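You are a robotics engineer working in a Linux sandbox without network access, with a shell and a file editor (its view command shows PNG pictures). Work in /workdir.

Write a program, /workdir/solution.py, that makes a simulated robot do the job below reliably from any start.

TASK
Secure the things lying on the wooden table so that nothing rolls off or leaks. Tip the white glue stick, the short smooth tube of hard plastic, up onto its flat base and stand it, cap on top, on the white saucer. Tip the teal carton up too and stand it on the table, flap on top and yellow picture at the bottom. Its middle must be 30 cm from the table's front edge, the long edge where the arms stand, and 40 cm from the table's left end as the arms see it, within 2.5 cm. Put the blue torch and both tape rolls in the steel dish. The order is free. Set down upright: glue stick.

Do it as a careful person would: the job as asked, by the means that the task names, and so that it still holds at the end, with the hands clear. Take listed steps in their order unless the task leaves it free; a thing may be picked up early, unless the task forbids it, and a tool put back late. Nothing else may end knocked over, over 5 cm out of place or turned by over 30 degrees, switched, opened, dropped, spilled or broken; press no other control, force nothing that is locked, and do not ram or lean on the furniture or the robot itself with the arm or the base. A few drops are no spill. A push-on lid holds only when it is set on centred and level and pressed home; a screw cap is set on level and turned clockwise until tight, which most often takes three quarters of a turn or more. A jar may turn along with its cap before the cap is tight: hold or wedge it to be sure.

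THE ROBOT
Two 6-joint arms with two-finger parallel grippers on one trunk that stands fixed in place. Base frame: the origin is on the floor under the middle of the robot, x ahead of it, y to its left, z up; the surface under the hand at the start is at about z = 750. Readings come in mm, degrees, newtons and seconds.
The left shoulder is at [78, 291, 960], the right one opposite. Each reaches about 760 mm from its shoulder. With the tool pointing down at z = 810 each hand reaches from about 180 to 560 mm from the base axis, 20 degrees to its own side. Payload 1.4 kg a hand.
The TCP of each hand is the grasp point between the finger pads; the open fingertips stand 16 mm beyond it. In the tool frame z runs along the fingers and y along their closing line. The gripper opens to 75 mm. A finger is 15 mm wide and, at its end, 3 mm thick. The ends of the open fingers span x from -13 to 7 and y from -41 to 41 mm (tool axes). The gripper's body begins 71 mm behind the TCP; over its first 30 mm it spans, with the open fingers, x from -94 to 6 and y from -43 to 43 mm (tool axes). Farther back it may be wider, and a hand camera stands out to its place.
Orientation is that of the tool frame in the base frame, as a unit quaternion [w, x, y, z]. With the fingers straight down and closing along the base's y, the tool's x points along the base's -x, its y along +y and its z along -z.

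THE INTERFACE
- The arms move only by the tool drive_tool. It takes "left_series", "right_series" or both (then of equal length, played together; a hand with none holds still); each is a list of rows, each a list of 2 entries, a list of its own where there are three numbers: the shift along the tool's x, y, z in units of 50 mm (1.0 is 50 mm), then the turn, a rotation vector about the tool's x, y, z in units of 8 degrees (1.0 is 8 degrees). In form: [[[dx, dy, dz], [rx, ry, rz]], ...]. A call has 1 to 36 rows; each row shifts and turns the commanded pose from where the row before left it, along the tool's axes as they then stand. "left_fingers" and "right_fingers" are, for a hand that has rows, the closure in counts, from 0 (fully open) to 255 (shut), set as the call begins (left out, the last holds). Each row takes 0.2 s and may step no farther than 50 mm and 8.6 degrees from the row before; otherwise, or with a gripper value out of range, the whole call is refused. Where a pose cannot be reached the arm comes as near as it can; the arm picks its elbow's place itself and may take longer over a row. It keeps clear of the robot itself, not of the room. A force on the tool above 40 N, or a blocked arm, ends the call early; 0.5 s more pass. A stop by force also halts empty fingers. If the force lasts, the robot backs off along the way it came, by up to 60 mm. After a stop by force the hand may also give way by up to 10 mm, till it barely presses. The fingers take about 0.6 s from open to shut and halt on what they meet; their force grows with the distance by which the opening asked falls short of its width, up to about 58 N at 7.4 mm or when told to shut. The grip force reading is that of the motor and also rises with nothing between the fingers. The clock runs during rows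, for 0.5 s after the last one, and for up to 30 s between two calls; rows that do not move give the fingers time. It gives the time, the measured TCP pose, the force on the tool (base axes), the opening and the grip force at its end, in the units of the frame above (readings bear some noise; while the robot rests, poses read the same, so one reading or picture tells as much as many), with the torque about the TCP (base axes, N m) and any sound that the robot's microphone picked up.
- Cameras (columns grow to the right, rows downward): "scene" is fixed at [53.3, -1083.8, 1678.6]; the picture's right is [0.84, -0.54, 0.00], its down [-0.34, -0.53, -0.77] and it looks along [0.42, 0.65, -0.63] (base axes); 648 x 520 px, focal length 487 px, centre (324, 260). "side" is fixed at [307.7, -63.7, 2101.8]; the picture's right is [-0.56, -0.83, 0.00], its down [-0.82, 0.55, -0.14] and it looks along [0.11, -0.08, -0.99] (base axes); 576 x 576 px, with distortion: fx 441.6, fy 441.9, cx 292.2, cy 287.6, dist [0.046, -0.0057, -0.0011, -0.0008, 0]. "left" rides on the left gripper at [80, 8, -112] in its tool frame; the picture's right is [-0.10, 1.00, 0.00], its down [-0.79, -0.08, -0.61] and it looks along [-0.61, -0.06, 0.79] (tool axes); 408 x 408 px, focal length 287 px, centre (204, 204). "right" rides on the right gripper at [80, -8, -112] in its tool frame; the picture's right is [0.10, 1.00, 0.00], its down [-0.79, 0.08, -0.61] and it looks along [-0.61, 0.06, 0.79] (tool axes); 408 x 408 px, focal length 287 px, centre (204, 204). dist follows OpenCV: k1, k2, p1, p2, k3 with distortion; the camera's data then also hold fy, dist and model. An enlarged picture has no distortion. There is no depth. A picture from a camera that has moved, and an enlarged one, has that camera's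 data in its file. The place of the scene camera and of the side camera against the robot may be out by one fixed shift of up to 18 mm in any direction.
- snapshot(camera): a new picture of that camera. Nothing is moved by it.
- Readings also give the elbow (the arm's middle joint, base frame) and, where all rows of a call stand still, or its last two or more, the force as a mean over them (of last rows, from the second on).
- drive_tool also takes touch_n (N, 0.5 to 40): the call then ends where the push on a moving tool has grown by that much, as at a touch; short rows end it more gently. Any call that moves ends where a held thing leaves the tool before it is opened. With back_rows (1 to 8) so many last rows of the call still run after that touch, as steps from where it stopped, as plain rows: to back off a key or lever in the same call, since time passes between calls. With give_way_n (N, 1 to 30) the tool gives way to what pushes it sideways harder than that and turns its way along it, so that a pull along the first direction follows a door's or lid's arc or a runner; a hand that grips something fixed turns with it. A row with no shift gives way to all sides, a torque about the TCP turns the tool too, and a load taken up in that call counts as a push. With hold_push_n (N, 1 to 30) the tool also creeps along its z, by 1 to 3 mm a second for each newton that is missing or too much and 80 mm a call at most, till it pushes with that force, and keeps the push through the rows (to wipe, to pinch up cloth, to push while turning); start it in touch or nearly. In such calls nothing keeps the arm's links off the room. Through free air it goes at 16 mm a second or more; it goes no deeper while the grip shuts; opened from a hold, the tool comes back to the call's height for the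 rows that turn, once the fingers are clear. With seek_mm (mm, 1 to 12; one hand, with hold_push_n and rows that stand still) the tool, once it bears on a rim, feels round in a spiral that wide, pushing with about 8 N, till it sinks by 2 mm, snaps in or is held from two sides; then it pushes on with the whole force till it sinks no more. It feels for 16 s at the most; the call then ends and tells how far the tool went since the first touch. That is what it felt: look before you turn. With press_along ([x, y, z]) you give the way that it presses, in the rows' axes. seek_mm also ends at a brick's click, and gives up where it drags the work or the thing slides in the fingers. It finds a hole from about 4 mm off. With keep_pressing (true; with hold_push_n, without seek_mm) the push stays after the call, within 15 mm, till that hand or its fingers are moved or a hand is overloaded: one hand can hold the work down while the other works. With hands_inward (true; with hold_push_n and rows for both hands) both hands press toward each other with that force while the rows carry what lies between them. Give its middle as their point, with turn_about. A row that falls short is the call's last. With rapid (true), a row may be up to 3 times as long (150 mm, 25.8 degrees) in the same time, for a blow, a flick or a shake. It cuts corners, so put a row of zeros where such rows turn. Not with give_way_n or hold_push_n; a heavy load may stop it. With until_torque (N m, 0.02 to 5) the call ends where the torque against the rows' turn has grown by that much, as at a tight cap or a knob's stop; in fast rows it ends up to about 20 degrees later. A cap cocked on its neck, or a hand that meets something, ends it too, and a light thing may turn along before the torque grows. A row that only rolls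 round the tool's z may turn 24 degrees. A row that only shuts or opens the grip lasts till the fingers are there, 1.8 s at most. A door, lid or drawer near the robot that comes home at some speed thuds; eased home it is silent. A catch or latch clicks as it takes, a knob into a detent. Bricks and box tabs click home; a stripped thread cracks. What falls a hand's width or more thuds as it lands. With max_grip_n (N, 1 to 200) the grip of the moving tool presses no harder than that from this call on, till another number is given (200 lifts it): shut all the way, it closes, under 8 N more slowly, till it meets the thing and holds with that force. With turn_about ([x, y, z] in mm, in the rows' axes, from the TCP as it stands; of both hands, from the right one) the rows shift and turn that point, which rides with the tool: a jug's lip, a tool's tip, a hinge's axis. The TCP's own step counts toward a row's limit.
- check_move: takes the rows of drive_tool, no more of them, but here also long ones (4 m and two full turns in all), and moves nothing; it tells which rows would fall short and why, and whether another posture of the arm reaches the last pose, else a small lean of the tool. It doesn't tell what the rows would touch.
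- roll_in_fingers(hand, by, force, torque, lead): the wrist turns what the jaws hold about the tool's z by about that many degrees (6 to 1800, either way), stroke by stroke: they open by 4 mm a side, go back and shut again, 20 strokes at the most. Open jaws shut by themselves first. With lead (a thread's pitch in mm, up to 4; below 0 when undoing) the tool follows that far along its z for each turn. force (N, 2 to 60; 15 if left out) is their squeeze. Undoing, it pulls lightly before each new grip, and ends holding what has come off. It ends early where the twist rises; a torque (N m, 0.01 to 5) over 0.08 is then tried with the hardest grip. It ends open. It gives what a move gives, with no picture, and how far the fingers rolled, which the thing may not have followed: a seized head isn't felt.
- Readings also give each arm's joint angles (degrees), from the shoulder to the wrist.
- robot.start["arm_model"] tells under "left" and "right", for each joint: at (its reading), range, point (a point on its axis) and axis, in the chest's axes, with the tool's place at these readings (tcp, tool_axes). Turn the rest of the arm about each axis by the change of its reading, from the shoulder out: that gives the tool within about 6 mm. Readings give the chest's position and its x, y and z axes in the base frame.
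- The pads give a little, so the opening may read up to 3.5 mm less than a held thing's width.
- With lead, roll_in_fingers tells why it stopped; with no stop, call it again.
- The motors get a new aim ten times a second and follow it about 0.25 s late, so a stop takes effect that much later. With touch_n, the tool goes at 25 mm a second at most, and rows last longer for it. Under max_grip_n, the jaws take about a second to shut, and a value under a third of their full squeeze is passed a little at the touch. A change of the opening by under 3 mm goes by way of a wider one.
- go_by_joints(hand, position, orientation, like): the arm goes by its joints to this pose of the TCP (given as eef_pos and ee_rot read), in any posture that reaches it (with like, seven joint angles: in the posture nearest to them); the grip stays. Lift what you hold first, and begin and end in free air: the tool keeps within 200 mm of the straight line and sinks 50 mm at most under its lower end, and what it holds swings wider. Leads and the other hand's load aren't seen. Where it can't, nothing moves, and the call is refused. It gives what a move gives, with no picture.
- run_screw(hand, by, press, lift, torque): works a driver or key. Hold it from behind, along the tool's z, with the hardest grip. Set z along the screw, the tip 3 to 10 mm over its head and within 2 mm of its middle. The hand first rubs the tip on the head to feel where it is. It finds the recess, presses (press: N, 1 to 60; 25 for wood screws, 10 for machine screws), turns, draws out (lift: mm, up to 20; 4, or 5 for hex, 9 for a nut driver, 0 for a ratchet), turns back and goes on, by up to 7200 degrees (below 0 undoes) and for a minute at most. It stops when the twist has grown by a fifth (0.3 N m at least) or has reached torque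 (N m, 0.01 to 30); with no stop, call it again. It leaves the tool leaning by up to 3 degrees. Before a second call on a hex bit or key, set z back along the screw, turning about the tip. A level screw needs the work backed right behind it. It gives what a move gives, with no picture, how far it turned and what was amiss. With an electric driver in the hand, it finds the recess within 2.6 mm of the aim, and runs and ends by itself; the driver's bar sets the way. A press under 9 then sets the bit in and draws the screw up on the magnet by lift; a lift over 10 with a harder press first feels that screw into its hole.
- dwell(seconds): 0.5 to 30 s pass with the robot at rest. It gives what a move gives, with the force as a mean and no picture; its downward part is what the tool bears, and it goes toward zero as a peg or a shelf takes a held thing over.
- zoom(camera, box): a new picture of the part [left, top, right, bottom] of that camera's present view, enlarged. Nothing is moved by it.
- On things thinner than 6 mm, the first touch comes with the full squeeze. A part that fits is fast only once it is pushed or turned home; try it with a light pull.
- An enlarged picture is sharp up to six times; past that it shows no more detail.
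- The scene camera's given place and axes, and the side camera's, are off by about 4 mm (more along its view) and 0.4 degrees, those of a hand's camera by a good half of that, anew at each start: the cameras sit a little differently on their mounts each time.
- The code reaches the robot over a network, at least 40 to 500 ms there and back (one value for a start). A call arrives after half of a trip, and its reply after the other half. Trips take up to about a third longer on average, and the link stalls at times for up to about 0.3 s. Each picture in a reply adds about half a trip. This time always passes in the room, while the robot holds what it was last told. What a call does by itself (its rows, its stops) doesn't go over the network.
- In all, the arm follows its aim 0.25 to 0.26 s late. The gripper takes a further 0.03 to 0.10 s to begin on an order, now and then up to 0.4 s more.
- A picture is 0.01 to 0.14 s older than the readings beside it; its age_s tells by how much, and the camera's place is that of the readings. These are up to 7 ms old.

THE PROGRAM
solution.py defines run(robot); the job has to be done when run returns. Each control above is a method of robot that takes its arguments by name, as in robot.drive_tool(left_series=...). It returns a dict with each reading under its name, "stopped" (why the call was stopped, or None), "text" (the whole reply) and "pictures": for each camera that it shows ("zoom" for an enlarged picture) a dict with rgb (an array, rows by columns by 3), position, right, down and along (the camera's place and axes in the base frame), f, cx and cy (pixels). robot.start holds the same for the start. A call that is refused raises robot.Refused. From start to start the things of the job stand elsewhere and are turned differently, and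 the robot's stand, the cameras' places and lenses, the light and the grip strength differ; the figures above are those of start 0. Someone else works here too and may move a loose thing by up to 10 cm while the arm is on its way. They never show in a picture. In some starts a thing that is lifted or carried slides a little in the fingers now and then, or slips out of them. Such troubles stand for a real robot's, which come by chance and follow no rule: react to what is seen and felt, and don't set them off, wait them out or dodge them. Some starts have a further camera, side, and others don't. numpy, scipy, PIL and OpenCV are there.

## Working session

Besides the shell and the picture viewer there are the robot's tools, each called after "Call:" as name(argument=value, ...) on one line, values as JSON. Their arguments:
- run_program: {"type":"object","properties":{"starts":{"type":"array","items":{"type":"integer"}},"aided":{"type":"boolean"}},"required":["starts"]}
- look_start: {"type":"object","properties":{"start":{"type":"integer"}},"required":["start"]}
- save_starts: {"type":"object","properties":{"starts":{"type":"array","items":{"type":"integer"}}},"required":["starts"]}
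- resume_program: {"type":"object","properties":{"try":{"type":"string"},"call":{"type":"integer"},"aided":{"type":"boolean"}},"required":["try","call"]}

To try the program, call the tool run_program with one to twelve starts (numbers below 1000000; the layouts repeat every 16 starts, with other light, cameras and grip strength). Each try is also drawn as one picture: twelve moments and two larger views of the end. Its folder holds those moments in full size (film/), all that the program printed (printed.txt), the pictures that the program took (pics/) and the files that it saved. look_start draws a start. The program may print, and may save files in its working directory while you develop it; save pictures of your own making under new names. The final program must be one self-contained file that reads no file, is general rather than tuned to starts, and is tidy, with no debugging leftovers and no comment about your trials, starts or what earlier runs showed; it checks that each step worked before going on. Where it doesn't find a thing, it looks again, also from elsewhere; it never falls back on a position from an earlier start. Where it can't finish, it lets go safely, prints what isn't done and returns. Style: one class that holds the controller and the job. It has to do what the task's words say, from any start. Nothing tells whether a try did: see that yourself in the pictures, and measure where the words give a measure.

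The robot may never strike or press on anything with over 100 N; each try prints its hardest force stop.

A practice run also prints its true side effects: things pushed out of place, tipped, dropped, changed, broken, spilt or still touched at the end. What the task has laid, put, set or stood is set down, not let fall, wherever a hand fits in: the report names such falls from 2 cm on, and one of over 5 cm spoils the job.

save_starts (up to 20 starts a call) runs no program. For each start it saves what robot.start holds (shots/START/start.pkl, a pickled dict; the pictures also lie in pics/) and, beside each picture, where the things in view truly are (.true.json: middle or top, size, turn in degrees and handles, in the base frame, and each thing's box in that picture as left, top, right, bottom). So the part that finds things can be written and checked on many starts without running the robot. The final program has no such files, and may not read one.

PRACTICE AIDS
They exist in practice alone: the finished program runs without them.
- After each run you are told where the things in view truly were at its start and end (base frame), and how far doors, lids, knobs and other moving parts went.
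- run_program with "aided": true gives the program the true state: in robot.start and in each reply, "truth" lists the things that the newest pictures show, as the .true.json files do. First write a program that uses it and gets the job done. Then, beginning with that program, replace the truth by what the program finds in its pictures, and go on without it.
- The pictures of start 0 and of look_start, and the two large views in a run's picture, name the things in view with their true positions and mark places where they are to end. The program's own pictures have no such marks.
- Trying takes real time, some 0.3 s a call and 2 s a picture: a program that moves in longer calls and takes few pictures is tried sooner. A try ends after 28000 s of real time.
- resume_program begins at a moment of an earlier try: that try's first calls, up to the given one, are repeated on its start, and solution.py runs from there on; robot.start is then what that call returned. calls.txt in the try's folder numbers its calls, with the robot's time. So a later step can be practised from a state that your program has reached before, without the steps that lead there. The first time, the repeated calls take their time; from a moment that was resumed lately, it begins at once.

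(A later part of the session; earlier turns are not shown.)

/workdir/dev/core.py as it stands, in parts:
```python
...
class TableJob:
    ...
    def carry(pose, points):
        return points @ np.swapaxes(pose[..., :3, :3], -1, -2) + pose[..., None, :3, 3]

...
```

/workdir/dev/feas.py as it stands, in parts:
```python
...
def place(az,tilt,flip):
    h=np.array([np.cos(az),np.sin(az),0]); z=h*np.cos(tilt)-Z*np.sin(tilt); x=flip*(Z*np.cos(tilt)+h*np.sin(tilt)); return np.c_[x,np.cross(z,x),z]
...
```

```bash
cd /workdir/dev; cat src/50_things.py
```

```text
    # ---------------------------------------------------------------- finding things

    @staticmethod
    def ring(power, count=32):
        """Points round a section of half widths 1."""
        angles = np.linspace(0, 2 * np.pi, count, endpoint=False)
        points = np.c_[np.cos(angles), np.sin(angles)]
        return points / (abs(points) ** power).sum(1, keepdims=True) ** (1 / power)

    def model(self, name):
        """A thing that is not yet found, with the corners of its shape and points and normals on its skin."""
        thing = self.Thing(name, **SHAPES[name])
        rings, section = np.array(thing.rings, float), self.ring(thing.power)
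        thing.length, thing.half = np.ptp(rings[:, 0]), rings[:, 1:].max(0)
        thing.corners = np.vstack([np.c_[section * ring[1:], np.full(32, ring[0])] for ring in rings])
        section = section[::2]
        outward = np.sign(section) * abs(section) ** (thing.power - 1)
        outward = np.c_[outward / np.linalg.norm(outward, axis=1, keepdims=True), np.zeros(16)]
        skin = [(section * [np.interp(z, rings[:, 0], half) for half in rings.T[1:]], z, outward)
                for z in np.linspace(rings[0, 0], rings[-1, 0], int(thing.length / 11) + 2)]
        skin += [(section * ring[1:] * share, ring[0] + 0.1 * way, np.tile(way * Z, (16, 1)))
                 for ring, way in ((rings[0], -1), (rings[-1], 1)) for share in (0.4, 0.83)]
        thing.skin = np.vstack([np.c_[across, np.full(16, z)] for across, z, _ in skin])
        thing.normals = np.vstack([normals for _, _, normals in skin])
        thing.rests = [self.pose(height * Z, tilt * Y) @ self.pose(turn=spin * Z) for spin, tilt, height in thing.rests]
        return thing

    def silhouette(self, shot, points):
        spots = np.clip(self.project(shot, points), -5000, 5000)
        return cv2.fillConvexPoly(np.zeros(shot.rgb.shape[:2], np.uint8), cv2.convexHull(np.int32(spots)), 1)

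    def colours(self, shot):
        """Masks of the picture's colours, judged against the wood so that the light doesn't matter."""
        if not hasattr(shot, "masks"):
            wood = shot.rgb[self.is_wood(shot.rgb)]
            if len(wood) > 3000 or shot.camera not in self.wood:
                self.wood[shot.camera] = np.median(wood, 0) if len(wood) else np.array([67, 64, 36])
            rgb = (cv2.GaussianBlur(shot.rgb, (0, 0), 0.7) + 0.5) / self.wood[shot.camera]
            red, light, blue = rgb[..., 0] / rgb[..., 1], rgb[..., 1], rgb[..., 2] / rgb[..., 1]
            seen = cv2.erode(np.uint8(shot.rgb.any(-1)), np.ones((3, 3))) > 0
            for part in getattr(shot, "hidden", ()):
                seen[cv2.dilate(self.silhouette(shot, part), np.ones((11, 11))) > 0] = False
            masks = {"pink": (red > 1.14) & (blue > 1.05), "blue": (red < 0.76) & (blue > 2.3)}
            masks["teal"] = (red < 0.74) & ~masks["blue"]
            coloured = masks["pink"] | masks["blue"] | masks["teal"]
            masks["grey"] = (blue > 1.42) & ~coloured
            masks.update(pale=masks["grey"] & (light > 0.55), dark=(blue > 1.3) & (light < 0.75) & ~coloured,
                         unwood=masks["grey"] | coloured, unteal=~masks["teal"], seen=seen)
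            shot.masks = {name: np.float32(mask & seen) for name, mask in masks.items()}
            shot.light = np.float32(np.log(light))
        return shot.masks

    def canvas(self, shot, thing):
        """Layers that tell where a picture has the thing's colours, how bright it is, and where it ends."""
        masks = self.colours(shot)
        return cv2.merge([np.max([masks[name] for name in thing.colours], 0), shot.light, masks["seen"]])

    def outline(self, shot, thing, pose, count):
        """Points on the thing's outline as the camera sees it, and the outward direction at each."""
        corners = self.carry(pose, thing.corners)
        spots = self.project(shot, corners)
        order = cv2.convexHull(np.float32(spots), returnPoints=False)[:, 0]
        order = np.r_[order, order[0]]
        run = np.r_[0, np.cumsum(np.linalg.norm(np.diff(spots[order], axis=0), axis=1))]
        marks = (np.arange(count) + 0.5) / count * run[-1]
        index = np.searchsorted(run, marks) - 1
        first, edge = corners[order[index]], np.diff(corners[order], axis=0)[index]
        points = first + edge * ((marks - run[index]) / np.diff(run)[index])[:, None]
        outward = np.cross(edge, points - shot.pose[:3, 3])
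        outward *= np.sign((outward * (points - corners.mean(0))).sum(1, keepdims=True))
        return points, outward / np.linalg.norm(outward, axis=1, keepdims=True)

    def matches(self, shot, canvas, thing, pose, shifts, gap, count=48):
        """How well outline and colour bands match the picture, from 0 to 1, for the pose under each shift."""
        def under(image, points):
            return self.sample(image, self.project(shot, shifts[:, None] + points))

        points, outward = self.outline(shot, thing, pose, count)
        depth = gap * np.resize([1, 0.4], count)[:, None] * outward
        inner, outer = under(canvas, points - depth), under(canvas, points + depth)
        edge = np.maximum(1 - outer[..., 0], 0.5 * np.minimum(1, abs(inner[..., 1] - outer[..., 1]) / 0.3))
        match = (inner[..., 0] * edge * outer[..., 2]).sum(1) / np.maximum(outer[..., 2].sum(1), 0.45 * count)
        toward = (shot.pose[:3, 3] - pose[:3, 3]) @ pose[:3, :3]
        for low, high, colour, share in thing.bands:
            band = (thing.skin[:, 2] > low) & (thing.skin[:, 2] < high)
            facing = thing.normals[band] @ toward
            points = self.carry(pose, thing.skin[band][facing >= facing.max() - 0.3 * abs(facing.max())])
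            seen = under(shot.masks["seen"], points).sum(1)
            match *= 0.4 + 0.6 * np.minimum(1, (under(shot.masks[colour], points).sum(1) + 1) / (share * seen + 1))
        return match

    def refine(self, shot, thing, pose, steps=(3, 1.5, 0.7), axes=np.eye(3)):
        """The best match near a pose, shifted along the first two axes and turned about the third."""
        canvas = self.canvas(shot, thing)
        grid = np.array(list(product(range(-3, 4), repeat=2))) @ axes[:, :2].T
        reach = np.linalg.norm(np.cross(thing.corners @ pose[:3, :3].T, axes[:, 2]), axis=1).max()
        turns = [0] if thing.power == 2 and abs(pose[:3, 2] @ axes[:, 2]) > 0.95 else range(-3, 4)
        for step in steps:
            trials = np.outer(turns, axes[:, 2]) * np.degrees(step / reach)
            found = np.array([self.matches(shot, canvas, thing, self.nudge(pose, np.r_[0, 0, 0, turn]),
                                           grid * step, 1 + 1.2 * step, 96) for turn in trials])
            weights = np.exp((found - found.max()) / 0.012)
            pose = self.nudge(pose, np.r_[weights.sum(0) @ grid * step, weights.sum(1) @ trials] / weights.sum())
        return pose, self.matches(shot, canvas, thing, pose, np.zeros((1, 3)), 3.5, 96)[0]

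    def cap_first(self, shot, pose):
        """The glue stick's pose with z towards the seam of its cap, and how clearly the seam shows."""
        toward = (shot.pose[:3, 3] - pose[:3, 3]) @ pose[:3, :3]
        around = np.arctan2(toward[1], toward[0]) + np.radians(np.arange(-40, 41, 10))
        along = np.arange(-24, 24.1, 0.25)
        points = 10 * np.c_[np.cos(around), np.sin(around), 0 * around][:, None] + along[:, None] * Z
        light = self.sample(np.log(shot.rgb.sum(-1) + 1), self.project(shot, self.carry(pose, points))).mean(0)
        dip = np.minimum(np.roll(light, 8), np.roll(light, -8)) - light
        ahead, behind = (dip[abs(along - seam) < 4.5].max() for seam in (14.8, -14.8))
        return (pose if ahead >= behind else pose @ self.pose(turn=180 * Y)), abs(ahead - behind)

    def inside(self, vessel, points, margin=0.0):
        """Which points are over the dish or saucer, at least a margin in from its rim."""
        if vessel.pose is None:
            return np.zeros(points.shape[:-1], bool)
        local = (points - vessel.pose[:3, 3]) @ vessel.pose[:3, :2]
        return (abs(local / (vessel.half - margin)) ** vessel.power).sum(-1) < 1

    def floor(self, points):
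        """The height of what a thing would rest on there."""
        return TABLE + sum(vessel.hollow[-1][2] * self.inside(vessel, points, 8) for vessel in (self.dish, self.saucer))

    def on_table(self, points):
        """How far points are in from the table's front edge and left end, whichever is less."""
        return (((points - self.corner[:3, 3]) @ self.corner[:3, :2]) * [1, -1]).min(-1)

    def search(self, shot, thing, allowed=lambda points: True):
        """The best match of a thing that rests anywhere in the picture where it is allowed: pose and match."""
        canvas, size = self.canvas(shot, thing), max(thing.length, 2 * thing.half.max())
        pitch = np.clip(thing.half.min() / 2.5, 4, 9)
        shape = (int(MAP[2] / pitch), int(MAP[3] / pitch))
        places = np.concatenate([np.moveaxis(np.indices(shape), 0, -1) * pitch + MAP[:2], np.full(shape + (1,), TABLE)], -1)
        places[..., 2] = TABLE if thing.hollow else self.floor(places)
        free = (self.on_table(places) > -10) & allowed(places)
        found = []
        for rest in thing.rests:
            middle = TABLE + self.carry(rest, thing.corners)[:, 2].mean()
            telling, filled = (self.from_above(shot, np.ascontiguousarray(layer), MAP[:2], shape, pitch, middle)
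                               for layer in (shot.masks[thing.colours[0]], canvas[..., 0]))
            wide, narrow = int(size / 2 / pitch) | 1, int(2 * thing.half.min() / pitch) | 1
            seeds = places[free & (cv2.blur(telling, (wide, wide)) > 0.1) & (cv2.blur(filled, (narrow, narrow)) > 0.35)]
            cells = np.floor(seeds[:, :2] / (0.2 * np.linalg.norm(shot.pose[:3, 3] - seeds[:1]) + 30)) @ [1000, 1]
            upright = abs(rest[2, 2]) > 0.9
            span = 1 if upright and thing.power == 2 else 360 if len(thing.bands) > 1 and not upright else 180
            for cell in np.unique(cells):
                group = seeds[cells == cell]
                for heading in np.arange(0, span, np.degrees(2.6 * pitch / size)):
                    pose = self.pose(group.mean(0), heading * Z) @ rest
                    fits = self.matches(shot, canvas, thing, pose, group - group.mean(0), 1.4 * pitch, 40)
                    found.append((fits.max(), self.pose(group[fits.argmax()], heading * Z) @ rest))
        tried, best = [], (None, 0.0)
        for _, pose in sorted(found, key=lambda item: -item[0]):
            if len(tried) < 5 and all(abs(pose - other)[:3, 3].max() > 15 or abs(pose - other)[:3, :3].max() > 0.5
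                                      for other in tried):
                tried.append(pose)
                best = max(best, self.confirm(shot, thing, pose), key=lambda item: item[1])
        return best

    def confirm(self, shot, thing, pose):
        """Refine a resting thing's pose; only a tube with the seam of a cap counts as the glue stick."""
        pose, match = self.refine(shot, thing, pose)
        if thing is self.stick:
            pose, seam = self.cap_first(shot, pose)
            match *= np.clip(0.4 + seam / 0.05, 0, 1)
        return pose, match

    def find_corner(self, shot):
        """The table top's front left corner, as a pose with x along the left end and y along the front edge."""
        masks = self.colours(shot)
        wood = self.from_above(shot, masks["seen"] - masks["unwood"], MAP[:2], MAP[2:]) > 0.5
        wood = cv2.morphologyEx(np.uint8(wood), cv2.MORPH_OPEN, np.ones((9, 9)))
        labels, sizes = cv2.connectedComponentsWithStats(wood)[1:3]
        top = labels == 1 + sizes[1:, cv2.CC_STAT_AREA].argmax()
        seen = self.from_above(shot, masks["seen"], MAP[:2], MAP[2:]) > 0.5
        edges = []
        for axis, cells in enumerate((np.c_[top.argmax(0), np.arange(MAP[3])][top.any(0)],
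                                      np.c_[np.arange(MAP[2]), MAP[3] - 1 - top[:, ::-1].argmax(1)][top.any(1)])):
            outward = np.array([(-1, 0), (0, 1)][axis])
            cells = cells[seen[tuple(np.clip(cells + 6 * outward, 0, np.array(MAP[2:]) - 1).T)]]
            if len(cells) < 100:
                raise self.Trouble("the table's edges aren't seen")
            points, eye = cells + MAP[:2] + 0.5 * outward, shot.pose[:3, 3]
            if (eye[:2] - np.median(points, 0)) @ outward > 0:
                # From this side the outline is the lower edge of the board.
                points = points + (points - eye[:2]) * TABLE_THICKNESS / (eye[2] - TABLE)
            edges.append(points)
        front, left = edges
        line = least_squares(lambda line: front[:, 0] - line[0] - line[1] * front[:, 1],
                             [np.median(front[:, 0]), 0], loss="cauchy").x
        frame = self.pose([line[0], 0, TABLE], -np.degrees(np.arctan(line[1])) * Z)
        self.corner = frame @ self.pose(np.median((left - frame[:2, 3]) @ frame[:2, 1]) * Y)

    def map_clutter(self, shot):
        """How high everything else on the table can be at most, from what it hides of the wood."""
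        other = self.colours(shot)["unwood"].copy()
        for thing in self.things:
            if thing.pose is not None:
                corners = self.carry(thing.pose, thing.corners)
                other[cv2.dilate(self.silhouette(shot, np.r_[corners, corners * [1, 1, 0] + TABLE * Z] if thing.hollow
                                                 else corners), np.ones((15, 15))) > 0] = 0
        shape = (MAP[2] // 2, MAP[3] // 2)
        places = np.concatenate([np.moveaxis(np.indices(shape), 0, -1) * 2.0 + MAP[:2], np.zeros(shape + (1,))], -1)
        solid = np.uint8((self.on_table(places) > 6) & (self.from_above(shot, other, MAP[:2], shape, 2, TABLE) > 0.5))
        solid = cv2.morphologyEx(solid, cv2.MORPH_OPEN, np.ones((4, 4))) > 0
        self.clutter = np.zeros(shape, np.float32)
        for height in TABLE + np.arange(8, 130, 8):
            self.clutter[solid] = height
            solid &= self.from_above(shot, other, MAP[:2], shape, 2, height) > 0.5
```

```bash
cd /workdir/dev; cat src/60_plan.py; cat t21.py; cat rec.py viz.py t20.py
```

```text
    # ---------------------------------------------------------------- planning

    @staticmethod
    def finger_points(opening, way):
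        """Points on one finger, from its tip back to its root."""
        return np.array([(x, way * (opening / 2 + y), z) for z in (16, 8, 0, -12, -26, -42, -58)
                         for x in (np.interp(z, [-58, 0, 16], [-38, -13, -4]), 7)
                         for y in (0, np.interp(z, [-58, 0, 16], [28, 6, 3]))])

    def hand_points(self, opening):
        """Points on the fingers, their slides, the gripper's body and the camera, in the tool frame."""
        slides = product((-90, -64, -16), np.outer([-1, 1], [opening / 2, opening / 2 + 28]).ravel(), [-58])
        body = product((-94, -69, -44, -19, 6), (-43, -22, 0, 22, 43), [-69])
        neck = [(-76, 0, -120), (-44, -32, -120), (-44, 32, -120), (20, 0, -113), (50, 0, -113)]
        camera = product((77, 99), (-19, 19), (-109, -131))
        return np.vstack([self.finger_points(opening, -1), self.finger_points(opening, 1), *slides, *body, *neck, *camera])

    def heights(self, without=None):
        """The height of everything on the table, widened by each of the gaps."""
        top = cv2.resize(self.clutter, MAP[:1:-1], interpolation=cv2.INTER_NEAREST)
        for thing in self.things:
            if thing.pose is None or thing is without:
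                continue
            corners = self.carry(thing.pose, thing.corners)
            slabs = [(corners, corners[:, 2].max())]
            if thing.hollow:
                rings = np.vstack([np.linspace(*pair, 9) for pair in zip(thing.hollow, thing.hollow[1:])])
                slabs = [(self.carry(thing.pose, np.c_[self.ring(thing.power) * ring[:2], np.zeros(32)]), TABLE + ring[2])
                         for ring in rings]
            layer = np.zeros_like(top)
            for points, height in slabs:
                cv2.fillConvexPoly(layer, cv2.convexHull(np.int32(np.round(points[:, 1::-1] - MAP[1::-1]))), height)
            top = np.maximum(top, layer)
        layers = []
        for step in np.diff(GAPS, prepend=0):
            top = cv2.dilate(top, cv2.getStructuringElement(cv2.MORPH_ELLIPSE, (2 * step + 1,) * 2))
            layers.append(top)
        return cv2.merge(layers)

    def gaps(self, heights, points):
        """How far points are from the things on the table, as far as the gaps tell it."""
        return np.minimum(np.float32(GAPS), points[..., 2:] - self.on_map(heights, points)).max(-1)

    def room(self, side, joints, points, heights, sink=0.0):
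        """The least distance of these points of the hand, and of the wrist, from things, table and the robot's stand."""
        motors = self.forward(side, joints + self.errors[side][:6])[1] + self.errors[side][6:9]
        wrist = (motors[:, :, None] + 42 * np.array([X, -X, Y, -Y, -Z])).reshape(len(joints), -1, 3)
        world = np.float32(np.concatenate([self.carry(self.tool_at(side, joints), points), wrist], 1))
        stand = np.maximum(world[..., 0] - self.errors[side][6] - STAND_FRONT, world[..., 2] - STAND_TOP)
        world[..., 2] -= sink
        # The fingertips may come close to the table, since that is how they reach round a thing.
        spare = 10 * np.r_[(points[:, 2] > -30) & (abs(points[:, 0]) < 30), np.zeros(wrist.shape[1])]
        return np.minimum(np.minimum(self.gaps(heights, world), stand - 3), world[..., 2] - TABLE - 2 + spare).min(1)

    def fitness(self, side, tools, away, opening, heights):
        """How well an arm can work at each pose and leave it along the way given: 1 is good, 0 is barely."""
        shape = tools.shape[:-2]
        stops = [self.joints_for(side, poses.reshape(-1, 4, 4)) for poses in (tools, self.pose(away) @ tools)]
        score = np.minimum((np.minimum(stops[0][1], stops[1][1]) - 2) / 7, 1.2)
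        points = self.hand_points(opening)
        for joints, _ in stops:
            left = np.flatnonzero(score > 0)
            for part in np.array_split(left, len(left) // 4000 + 1) if len(left) else ():
                score[part] = np.minimum(score[part], self.room(side, joints[part], points, heights) / 8)
        return score.reshape(shape)

    def way_out(self, thing, poses, tools):
        """The hand comes to and leaves a low thing from above, and a tall one along the fingers."""
        tall = np.ptp(self.carry(poses, thing.corners[::4])[..., 2], axis=-1) > 65
        return np.where(tall[..., None], -55 * tools[..., :3, 2], 48 * Z)

    def grasps(self, thing):
        """Ways to grip the thing as it rests, in its own frame, with the width gripped and a liking for each."""
        spin, tilt, grip = np.array(list(product(np.arange(0, 360, thing.repeat), np.arange(-180, 180, 5),
                                                 range(len(thing.grips))))).T
        local = (self.pose(np.take(thing.grips, grip)[:, None] * Z, spin[:, None] * Z)
                 @ self.pose(turn=tilt[:, None] * X) @ self.pose(turn=-90 * Z))
        tools = thing.pose @ local
        lean = np.degrees(np.arccos(np.clip(-tools[:, 2, 2], -1, 1)))
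        corners = self.carry(thing.pose, thing.corners)[:, 2]
        lowest = self.carry(tools, self.finger_points(0, 1))[..., 2].min(1)
        tools[:, 2, 3] += np.maximum(corners.min() + np.clip(np.ptp(corners) / 4 - 3, 2, 5) - lowest, 0)
        local = np.linalg.inv(thing.pose) @ tools
        skin = self.carry(np.linalg.inv(local), thing.skin)
        behind = ((skin[..., 0] > -100) & (skin[..., 0] < 14) & (skin[..., 2] < -58)).any(1)
        at_camera = np.linalg.norm(skin - [88, 0, -120], axis=-1).min(1) < 32
        steepest = 80 if np.ptp(corners) > 65 else 26 if thing in self.rolls else 46
        keep = (abs(tools[:, 2, 1]) < 0.06) & (lean < steepest) & ~behind & ~at_camera
        near = abs(thing.skin[:, 2] - thing.grips[0]) < 12
        widths = np.ptp(skin[:, near, 1], axis=1)
        return local[keep], widths[keep], (-0.08 * grip - 0.15 * (lean / 40) ** 2)[keep]

    def carton_goal(self):
        return self.carry(self.corner, np.array([[CARTON_FROM_FRONT, -CARTON_FROM_LEFT, 0]]))[0]

    def resting(self, thing):
        """The thing's pose with its place and heading taken out."""
        rest = min(thing.rests, key=lambda rest: abs(rest[2, :3] - thing.pose[2, :3]).sum())
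        return rest

    def goals(self, thing, heights):
        """Poses in which the thing may end, and what each is worth."""
        headings = self.pose(turn=np.arange(0, 360, 10)[:, None] * Z)
        if thing is self.carton or thing is self.stick:
            middle = self.carton_goal() if thing is self.carton else self.saucer.pose[:3, 3] + 5 * Z
            shifts = np.r_[[[0, 0, 0]], np.c_[9 * self.ring(2, 6), np.zeros(6)]]
            poses = (self.pose(middle + shifts + thing.length / 2 * Z)[:, None] @ headings).reshape(-1, 4, 4)
            free = self.gaps(heights, self.carry(poses, thing.skin) + 12 * Z).min(1)
            return poses, np.minimum(free / 8, 1.2) - 0.03 * np.linalg.norm(poses[:, :2, 3] - middle[:2], axis=1)
        # The torch lies along one side of the dish and the rolls along the other, a finger apart.
        if thing is self.torch:
            slots = np.array(list(product((-4, 0, 4), (-19, -16, -13, -9, 0, 9, 13, 16, 19), [0])))
            worth = 1.2 - 0.03 * (19 - abs(slots[:, 1]))
            headings = self.pose(turn=np.array([-6, 0, 6, 174, 180, 186])[:, None] * Z)
        else:
            slots = np.array(list(product((-52, -42, -33, -26, -20, 0, 20, 26, 33, 42, 52),
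                                          (-30, -26, -22, -17, -9, 0, 9, 17, 22, 26, 30), [0])))
            worth = 1.2 - 0.015 * abs(abs(slots[:, 0]) - 26) - 0.015 * abs(abs(slots[:, 1]) - 22)
            headings = headings[::2]
        others = [other for other in self.rolls if other is not thing and self.is_done(other)]
        if others and not self.is_done(self.torch):
            lane = (others[0].pose - self.dish.pose)[:3, 3] @ self.dish.pose[:3, 1]
            worth = worth - 0.5 * ((slots[:, 1] * lane < 0) != (thing is self.torch))
        poses = self.dish.pose @ self.pose(slots + 4 * Z)[:, None] @ headings @ self.resting(thing)
        skin = self.carry(poses, thing.skin)
        rise, near = np.moveaxis(np.maximum(self.on_map(heights, skin)[..., :2] - skin[..., 2:], 0).max(2), -1, 0)
        poses[..., 2, 3] += rise
        worth = worth[:, None] - 0.035 * rise - 0.008 * near
        best = np.argsort(-worth.max(1))[:10]
        return poses[best].reshape(-1, 4, 4), worth[best].ravel()

    def stopovers(self, thing, heights):
        """Free poses on the table where the thing can be laid down to be gripped anew."""
        spots = np.array(list(product(range(70, 400, 30), range(-690, -60, 30), [0])))
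        poses = (self.corner @ self.pose(spots)[:, None] @ self.pose(turn=np.arange(0, 360, 15)[:, None] * Z)
                 @ self.resting(thing)).reshape(-1, 4, 4)
        skin = self.carry(poses, thing.skin[::3])
        skin[..., 2] = TABLE
        return poses[(self.gaps(heights, skin).min(1) >= GAPS[-1]) & (self.on_table(skin).min(1) > 45)]

    def openings(self, width, in_dish=False):
        return min(width + (9 if in_dish else 20), OPENING)

    def plan(self, thing):
        """The thing's next move: to its goal or, where no one grip serves well, to a stopover."""
        heights = self.heights(thing)
        grasps, widths, liking = self.grasps(thing)
        goals, worth = self.goals(thing, heights)
        if not len(grasps):
            return None

        def rate(side, poses, chosen, in_dish=False):
            tools = poses[:, None] @ grasps[chosen]
            return self.fitness(side, tools, self.way_out(thing, poses[:, None], tools),
                                self.openings(widths.max(), in_dish), heights)

        def best_of(values, count):
            return np.argsort(-values)[:max(1, min(count, (values > 0).sum()))]

        everything, moves, picks, ends = np.arange(len(grasps)), [], {}, {}
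        for side in SIDES:
            picks[side] = rate(side, thing.pose[None], everything)[0]
            for tried, failed in thing.failures:
                picks[side] -= 0.4 * (tried == side) * (abs(grasps - failed)[:, :3, :3].max((1, 2)) < 0.2)
            ends[side] = np.minimum(rate(side, goals, everything, thing not in (self.carton, self.stick)), 1.2)
            ends[side] = np.minimum(ends[side], worth[:, None]) + 0.1 * np.minimum(ends[side], worth[:, None].max())
            least = np.minimum(picks[side], ends[side])
            values = np.where(least > 0, least + liking + 0.1 * (picks[side] + worth[:, None]), -9)
            goal, grasp = np.unravel_index(values.argmax(), values.shape)
            moves.append((values.max(), side, grasp, goals[goal], True))
        if max(move[0] for move in moves) < 0.75 and thing.stopovers < 4:
            spots = self.stopovers(thing, heights)
            onward = np.full(len(spots), -9.0)
            for side in SIDES:
                end = ends[side].max(0)
                chosen = best_of(np.where(end > 0, end + liking, 0), 20)
                least = np.minimum(rate(side, spots, chosen), end[chosen])
                onward = np.maximum(onward, np.where(least > 0, least + liking[chosen], -9).max(1))
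            spots, onward = spots[onward > -9], onward[onward > -9]
            for side in SIDES if len(spots) else ():
                chosen = best_of(np.where(picks[side] > 0, picks[side] + liking, 0), 20)
                least = np.minimum(rate(side, spots, chosen), picks[side][chosen])
                change = spots - thing.pose
                values = (np.minimum(np.where(least > 0, least + liking[chosen], -9), onward[:, None] + 0.2)
                          + (0.3 * onward - 0.0004 * np.linalg.norm(change[:, :3, 3], axis=1)
                             - 0.02 * np.linalg.norm(change[:, :3, :3], axis=(1, 2)))[:, None] - 0.6)
                spot, grasp = np.unravel_index(values.argmax(), values.shape)
                moves.append((values.max(), side, chosen[grasp], spots[spot], False))
        value, side, grasp, goal, final = max(moves, key=lambda move: move[0])
        if value < -3:
            return None
        return SimpleNamespace(thing=thing, side=side, grasp=grasps[grasp], width=widths[grasp], goal=goal,
                               final=final, value=value, heights=heights)

    def is_done(self, thing):
        if thing.pose is None:
            return False
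        middle, upright = thing.pose[:3, 3], thing.pose[2, 2] > 0.98
        if thing is self.carton:
            return upright and np.linalg.norm((middle - self.carton_goal())[:2]) < 18
        if thing is self.stick:
            return upright and self.inside(self.saucer, middle, 35)
        return self.inside(self.dish, middle, 14)
import sys; sys.path.insert(0,'dev')
from core import *
import pickle,json,time
np.set_printoptions(precision=0,suppress=True,linewidth=200)
def setup(s):
    d=pickle.load(open(f'shots/{s}/start.pkl','rb')); j=TableJob(SimpleNamespace(start=d)); j.clutter=np.zeros((330,520),np.float32); R=[]
    for t in json.load(open(f'shots/{s}/pics/000_scene.true.json'))['things']+json.load(open(f'shots/{s}/pics/000_side.true.json'))['things']:
        n=t['name']; at=lambda th,c,y:setattr(th,'pose',j.pose([*c[:2],750],y*Z)@th.rests[0])
        if n=='table top': j.corner=j.pose(np.array(t['top'])+[-465,600,0])
        if 'centre' not in t: continue
        c=np.array(t['centre'])
        if n=='glue stick': at(j.stick,c-[4.25,0,0],180)
        if n=='saucer': at(j.saucer,c,0)
        if n=='steel dressing dish': at(j.dish,c,t['yaw'])
        if n=='pocket torch': at(j.torch,c,t['yaw'])
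        if n=='cough syrup carton': at(j.carton,c,90)
        if n=='plaster tape roll' and tuple(c) not in R: at(j.rolls[len(R)],c,0); R.append(tuple(c))
        if 'corners' in t: cv2.fillConvexPoly(j.clutter,np.int32((np.array(t['corners'])[:,1::-1]-MAP[1::-1])/2),t['top_z']+10)
    return j
if __name__=='__main__':
  for s in map(int,sys.argv[1:]):
    j=setup(s); out=f'{s}:'; t0=time.time()
    for t in [j.torch,*j.rolls,j.carton,j.stick]:
        for k in range(4):
            m=j.plan(t)
            if m is None: out+=f' {t.name[:5]} NONE'; break
            a=t.pose@m.grasp; lean=np.degrees(np.arccos(-a[2,2]))*np.sign(-a[2,0])
            out+=f' {t.name[:3]}:{m.side[0]}{m.value:.2f}/{lean:.0f}'+('' if m.final else f'>{m.goal[:2,3]}')
            t.pose=m.goal
            if m.final:
                if t in j.rolls+[j.torch]: out+=str((np.linalg.inv(j.dish.pose)@t.pose)[:3,3])
                break
    print(out,'%.0fs'%(time.time()-t0))
import pickle,copy,numpy as np,time
class Rec:
    """records every call and reply"""
    def __init__(s,robot): s.r=robot; s.start=robot.start; s.Refused=robot.Refused; s.log=[('start',{},robot.start)]
    def __getattr__(s,n):
        f=getattr(s.r,n)
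        def g(**k):
            try: r=f(**k)
            except s.Refused as e: s.log.append((n,k,str(e))); raise
            s.log.append((n,k,r)); return r
        return g
    def save(s): pickle.dump(s.log,open('log.pkl','wb'))
class Replay:
    class Refused(Exception): pass
    class End(BaseException): pass
    def __init__(s,path): s.log=pickle.load(open(path+'/log.pkl','rb')); s.start=s.log[0][2]; s.i=0
    def __getattr__(s,n):
        def g(**k):
            s.i+=1
            if s.i>=len(s.log): raise s.End('end of log')
            m,kk,r=s.log[s.i]
            if m!=n: raise s.End(f'call {s.i}: {n} but log has {m}')
            if isinstance(r,str): raise s.Refused(r)
            return r
        return g
import numpy as np,cv2
def draw(j,shot,things=None,gain=1.5):
    im=np.clip(shot.rgb[...,::-1]*gain,0,255).astype(np.uint8).copy()
    for t in things or j.things:
        if t.pose is None: continue
        P,_=j.outline(shot,t,t.pose,60)
        for p in j.project(shot,P): cv2.circle(im,tuple(np.int32(np.clip(p,-999,9999)*4)),4,(0,0,255),-1,shift=2)
        p=j.project(shot,j.carry(t.pose,t.corners[-32:].mean(0)[None]))[0]
        cv2.putText(im,'%.2f'%t.match,tuple(np.int32(np.clip(p,-999,9999))),0,.5,(0,255,0),1)
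    return im
import sys; sys.path.insert(0,'dev')
from core import *
from rec import *
from mont import mont
from viz import draw
import time
np.set_printoptions(precision=1,suppress=True,linewidth=200)
R=Replay('runs/006_start37'); j=TableJob(R)
j.errors,j.camera_error,ov,i0,j.grain=pickle.load(open('runs/006_start37/cal.pkl','rb'))
j.find_corner(ov); print(j.corner[:3,3],j.turn_of(j.corner))
for t in j.things:
    t0=time.time(); o=j.rolls[0].pose
    t.pose,t.match=j.search(ov,t,lambda P:np.linalg.norm(P-o[:3,3],axis=-1)>30 if o is not None else True)
    print(t.name,((t.pose[:3,3]-j.corner[:3,3])@j.corner[:3,:3])+[250,350,750],t.pose[:3,2],round(t.match,2),round(time.time()-t0,1))
j.map_clutter(ov)
ims=[]
for n,k,r in R.log:
    if n in('drive_tool','go_by_joints'): j.reading=r
    if n=='zoom' and k['camera'] in SIDES:
        s=j.view(k['camera'],r['pictures']['zoom']); s.rgb=r['pictures']['zoom']['rgb'].astype(np.float32); L=[]; txt=''
        for t in j.things:
            c=j.project(s,t.pose[None,:3,3])[0]
            if c.min()>10 and c.max()<400 and c[1]<330:
                p,m=j.confirm(s,t,t.pose); L.append(SimpleNamespace(**{**vars(t),'pose':p,'match':m})); txt+=f' {t.name[:5]}{(p-t.pose)[:2,3]}{m:.2f}'
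        print(s.camera[0],txt); ims.append(draw(j,s,L))
cv2.imwrite('pics/t.png',np.hstack([mont([draw(j,ov),cv2.cvtColor(np.uint8(np.clip((j.clutter-740)*2,0,255)),cv2.COLOR_GRAY2BGR)],1,(612,612)),mont([ims[i] for i in(0,1,2,5,6,7,12,13,17)],3,(408,408))]))
```

View /workdir/start0/pics/000_side.png

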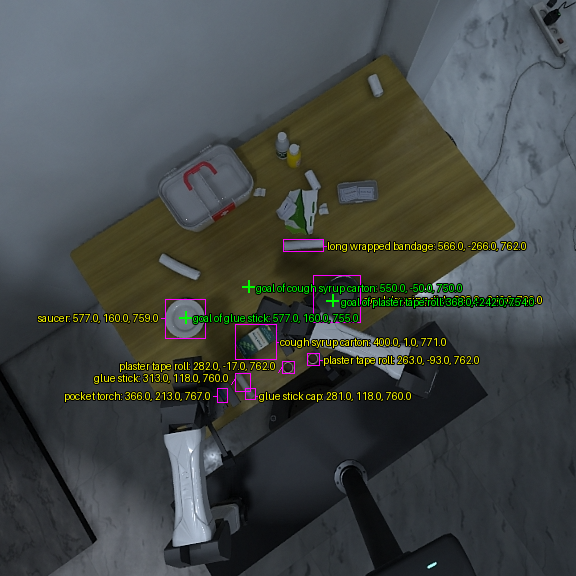

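```bash
cd /workdir; python3 - <<'E'
import json
for t in json.load(open('shots/0/pics/000_side.true.json'))['things']:
    print({k:v for k,v in t.items() if k!='box'})
E
ls runs; cat dev/exp2.py; cat dev/mont.py; ls pics | head -30
```

```text
{'name': 'glue stick', 'centre': [313.0, 118.0, 760.0], 'size': [20.0, 20.0, 73.0], 'yaw': -90.0, 'tilt': 90, 'foot_top_z': [749.0, 771.0]}
{'name': 'saucer', 'top': [577.0, 160.0, 755.0], 'size': [57.0, 57.0], 'yaw': 32.0}
{'name': 'cough syrup carton', 'centre': [400.0, 1.0, 771.0], 'size': [58.0, 42.0, 142.0], 'yaw': 0.0, 'tilt': 90, 'foot_top_z': [750.0, 792.0]}
{'name': 'table top', 'top': [715.0, -250.0, 750.0], 'size': [1160.0, 430.0], 'yaw': -90.0}
{'name': 'pocket torch', 'centre': [366.0, 213.0, 767.0], 'size': [130.0, 36.0, 36.0], 'yaw': -145.0, 'tilt': 2, 'foot_top_z': [746.0, 787.0]}
{'name': 'dressing dish', 'top': [368.0, -242.0, 754.0], 'size': [110.0, 66.0], 'yaw': -78.0}
{'name': 'plaster tape roll', 'centre': [282.0, -17.0, 762.0], 'size': [36.0, 36.0, 25.0], 'yaw': -157.0, 'tilt': 0, 'foot_top_z': [750.0, 775.0]}
{'name': 'plaster tape roll', 'centre': [263.0, -93.0, 762.0], 'size': [36.0, 36.0, 25.0], 'yaw': 74.0, 'tilt': 0, 'foot_top_z': [750.0, 775.0]}
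{'name': 'torch switch', 'centre': [364.0, 212.0, 784.0], 'moves': 'slides', 'axis': [-0.82, -0.58, 0.04], 'now': 0.0, 'shut_open': [0.0, 8.0]}
{'name': 'steel dressing dish', 'centre': [368.0, -242.0, 769.0], 'size': [184.0, 109.0, 39.0], 'yaw': -78.0, 'tilt': 0, 'foot_top_z': [750.0, 789.0]}
{'name': 'glue stick cap', 'centre': [281.0, 118.0, 760.0], 'size': [20.0, 20.0, 26.0], 'yaw': -90.0, 'tilt': 90, 'foot_top_z': [749.0, 771.0]}
{'name': 'carton flap', 'centre': [400.0, 73.0, 771.0], 'handles': [[400.0, 73.0, 790.0]], 'moves': 'turns', 'axis': [-1.0, 0.0, 0.0], 'pivot': [400.0, 73.0, 750.0], 'now': -0.0, 'shut_open': [0.0, 88.0]}
{'name': 'long wrapped bandage', 'centre': [566.0, -266.0, 762.0], 'corners': [[607.0, -220.0, 765.0], [585.0, -207.0, 760.0], [526.0, -312.0, 760.0], [548.0, -324.0, 760.0]], 'top_z': 775.0}
{'name': 'saucer', 'centre': [577.0, 160.0, 759.0], 'size': [120.0, 120.0, 18.0], 'yaw': 32.0, 'tilt': 0, 'foot_top_z': [750.0, 768.0]}
002_start5
003_start5
006_start37
007_start5
def run(robot):
    j=TableJob(robot); np.set_printoptions(precision=1,suppress=True,linewidth=200); side='left'
    j.jump('right',READY); j.drive('right',j.rows_along('right',PARKED)); j.jump(side,READY)
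    first=True
    for z,lean,head,y in((770,0,0,60),(770,0,45,60),(770,0,-45,60),(770,0,-90,60),(770,0,-130,60),(762,35,0,100),(762,35,0,300),(790,20,0,0)):
        P=[j.looking_down([400,y,900],lean,head)]+[j.looking_down([x,y,z],lean,head) for x in range(400,160,-8)]
        P=np.array(P); st=np.linalg.inv(np.concatenate([j.aim[side][None],P[:-1]]))@P
        r=robot.check_move(left_series=np.stack([st[:,:3,3]/50,j.turn_of(st)/8],1).tolist())
        q,m=j.joints_for(side,P); k=np.nonzero(m<0)[0]
        print(z,lean,head,y,'ik ends at row',k[:1]+1,list(r) if first else '',r['text'][:330]); first=False
import pickle, numpy as np, cv2, sys
def mont(ims,cols,size):
    ims=[cv2.resize(i,size,interpolation=cv2.INTER_AREA) for i in ims]
    while len(ims)%cols: ims.append(np.zeros_like(ims[0]))
    return np.vstack([np.hstack(ims[i:i+cols]) for i in range(0,len(ims),cols)])
if __name__=='__main__':
  for cam in ('scene','side','left','right'):
    for h in (0,1):
        ims=[]
        for s in range(8*h,8*h+8):
            d=pickle.load(open(f'shots/{s}/start.pkl','rb'))
            if cam in d['pictures']:
                im=d['pictures'][cam]['rgb'][:,:,::-1].copy()
                cv2.putText(im,str(s),(5,25),0,0.9,(0,255,255),2); ims.append(im)
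        sz={'scene':(648,520),'side':(576,576)}.get(cam,(408,408))
        cv2.imwrite(f'pics/m_{cam}{h}.png',mont(ims,3 if cam in('scene','side') else 4,sz))
m_left0.png
m_left1.png
m_right0.png
m_right1.png
m_scene0.png
m_scene1.png
m_side0.png
m_side1.png
t.png
```

```bash
cd /workdir; df -h /workdir | tail -1; python3 - <<'E'
import re
p='dev/src/60_plan.py'; s=open(p).read()
s=s.replace("""        skin = self.carry(poses, thing.skin)
        rise, near""","""        # A thing that grazes the dish's wall or a neighbour still slides into place.
        skin = self.carry(poses, thing.skin - 3 * thing.normals)
        skin[..., 2] -= 2.5
        rise, near""")
open(p,'w').write(s)
E
cd dev; cat src/*.py > core.py; cd ..; python3 dev/t21.py 0 1 2 3
```

```text
/dev/vda        252G  1.9G   80G   3% /
0: tor:r0.80/38[-4. -9. 25.] tap:r0.72/15[20. 26. 19.] tap:r0.32/10[-33.  26.  32.] car:l0.78/25 glu:r1.13/-30 10s
1: tor:l0.86/33[-4. -9. 24.] tap:r0.70/10[ 0. 26. 19.] tape  NONE car:r1.28/-5 glu:l0.90/-0>[330. 110.] glu:r1.36/-30 12s
2: tor:r0.87/33[ 4.  9. 23.] tap:r0.73/15[-20. -26.  19.] tap:r0.30/-0[ 33. -26.  25.] car:r1.30/-15 glu:r0.82/-30 10s
3: tor:l0.70/38[ 0. -9. 26.] tap:r0.64/15[-20.  26.  19.] tap:r0.29/-5[26. 26. 30.] car:l1.22/-25 glu:l1.33/35 9s
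```

```bash
cd /workdir; ls runs/006_start37 runs/006_start37/pics | head -60; python3 dev/t20.py | head -30
```

```text
runs/006_start37:
cal.pkl
calls.txt
film
film.png
log.pkl
pics
printed.txt
solution.py

runs/006_start37/pics:
000_left.json
000_left.png
000_right.json
000_right.png
000_scene.json
000_scene.png
000_side.json
000_side.png
007_zoom.json
007_zoom.png
008_zoom.json
008_zoom.png
009_zoom.json
009_zoom.png
010_zoom.json
010_zoom.png
011_zoom.json
011_zoom.png
012_zoom.json
012_zoom.png
016_zoom.json
016_zoom.png
019_zoom.json
019_zoom.png
022_zoom.json
022_zoom.png
025_zoom.json
025_zoom.png
028_zoom.json
028_zoom.png
031_zoom.json
031_zoom.png
036_zoom.json
036_zoom.png
039_zoom.json
039_zoom.png
042_zoom.json
042_zoom.png
045_zoom.json
045_zoom.png
048_zoom.json
048_zoom.png
051_zoom.json
051_zoom.png
057_zoom.json
057_zoom.png
058_zoom.json
058_zoom.png
059_zoom.json
[253.5 350.8 750. ] [ 0.   0.  -0.2]
dish [ 368.8 -259.9  750. ] [0. 0. 1.] 0.84 1.4
saucer [547.9 141.4 750. ] [0. 0. 1.] 1.0 0.1
carton [403.4   0.5 771. ] [0. 1. 0.] 0.79 2.6
torch [371.3 204.8 767. ] [1. 0. 0.] 0.77 0.7
glue stick [312.4 118.2 760. ] [-1. -0.  0.] 0.99 3.7
tape roll [336.3 -63.2 762.5] [0. 0. 1.] 0.8 0.4
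tape roll [279.3  42.8 762.5] [0. 0. 1.] 0.79 0.4
l  sauce[-3.2 -0.1]0.77 carto[1.5 0.1]0.75 torch[ 0.7 -0.2]0.77
l  sauce[-1.   0.9]0.79 carto[1.7 0.7]0.61 torch[-0.1 -0.4]0.81 glue [ 1.  -0.2]0.94 tape [0. 0.]0.00 tape [-1.9 -4.6]0.40
l  sauce[-2.2 -3.8]0.99 carto[1.5 0.3]0.57 torch[-2.9 -1.7]0.54 glue [ 0.8 -0.1]0.98
l 
l  sauce[0. 0.]1.00
l  sauce[-3.6 -2.8]0.36 carto[ 4.6 -1.4]0.27 torch[-2.4 -1.3]0.81 glue [-0.9 -0.3]0.99 tape [-3.3 -4.6]0.83 tape [-2.2  0. ]0.87
r  dish[-0.9  1.1]0.85 tape [-0.5  0.6]0.91
r  dish[-1.   2.4]0.78 carto[-0.   0.2]0.85 glue [-0.9  3.8]0.14 tape [ 0. -0.]0.02 tape [0. 0.]0.00
r  dish[-0.   2.9]0.85 carto[ 0.4 13. ]0.60
r  sauce[-1.1 -5.8]0.90
r 
r  dish[-0.1  3.3]0.89 carto[3.3 1.7]0.22 tape [-1.4  0.5]0.97
l  sauce[-1.3 -2.5]0.86 carto[ 2.1 -7.8]0.77
l  sauce[-0.7 -2.2]1.00 carto[ 0.1 -0.3]0.80 glue [ 0.6 -0.6]1.00 tape [-3.  -5.1]0.28 tape [-2.5 -2.7]0.67
l  sauce[-1.  -1.3]0.76 torch[-0.2  0.5]0.76
l  sauce[-6.   0.6]0.85
l  dish[ 0.4 -1.4]0.91 carto[0.8 0. ]0.83 tape [ 0.  -0.8]0.66 tape [-3.  -3.4]0.68
l  dish[-2.8  0.7]0.38 sauce[-0.8 -2.3]0.90 carto[ 0.6 -0.6]0.65 tape [-0.2  0.4]0.70 tape [-1.7 -2.2]0.93
l  dish[ 2.7 -1.4]0.87 sauce[-0.7 -0.6]1.00 carto[ 1.9 -0.4]0.76 tape [ 0.6 -1. ]0.70
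l  sauce[-13.6  -5.6]0.67
```

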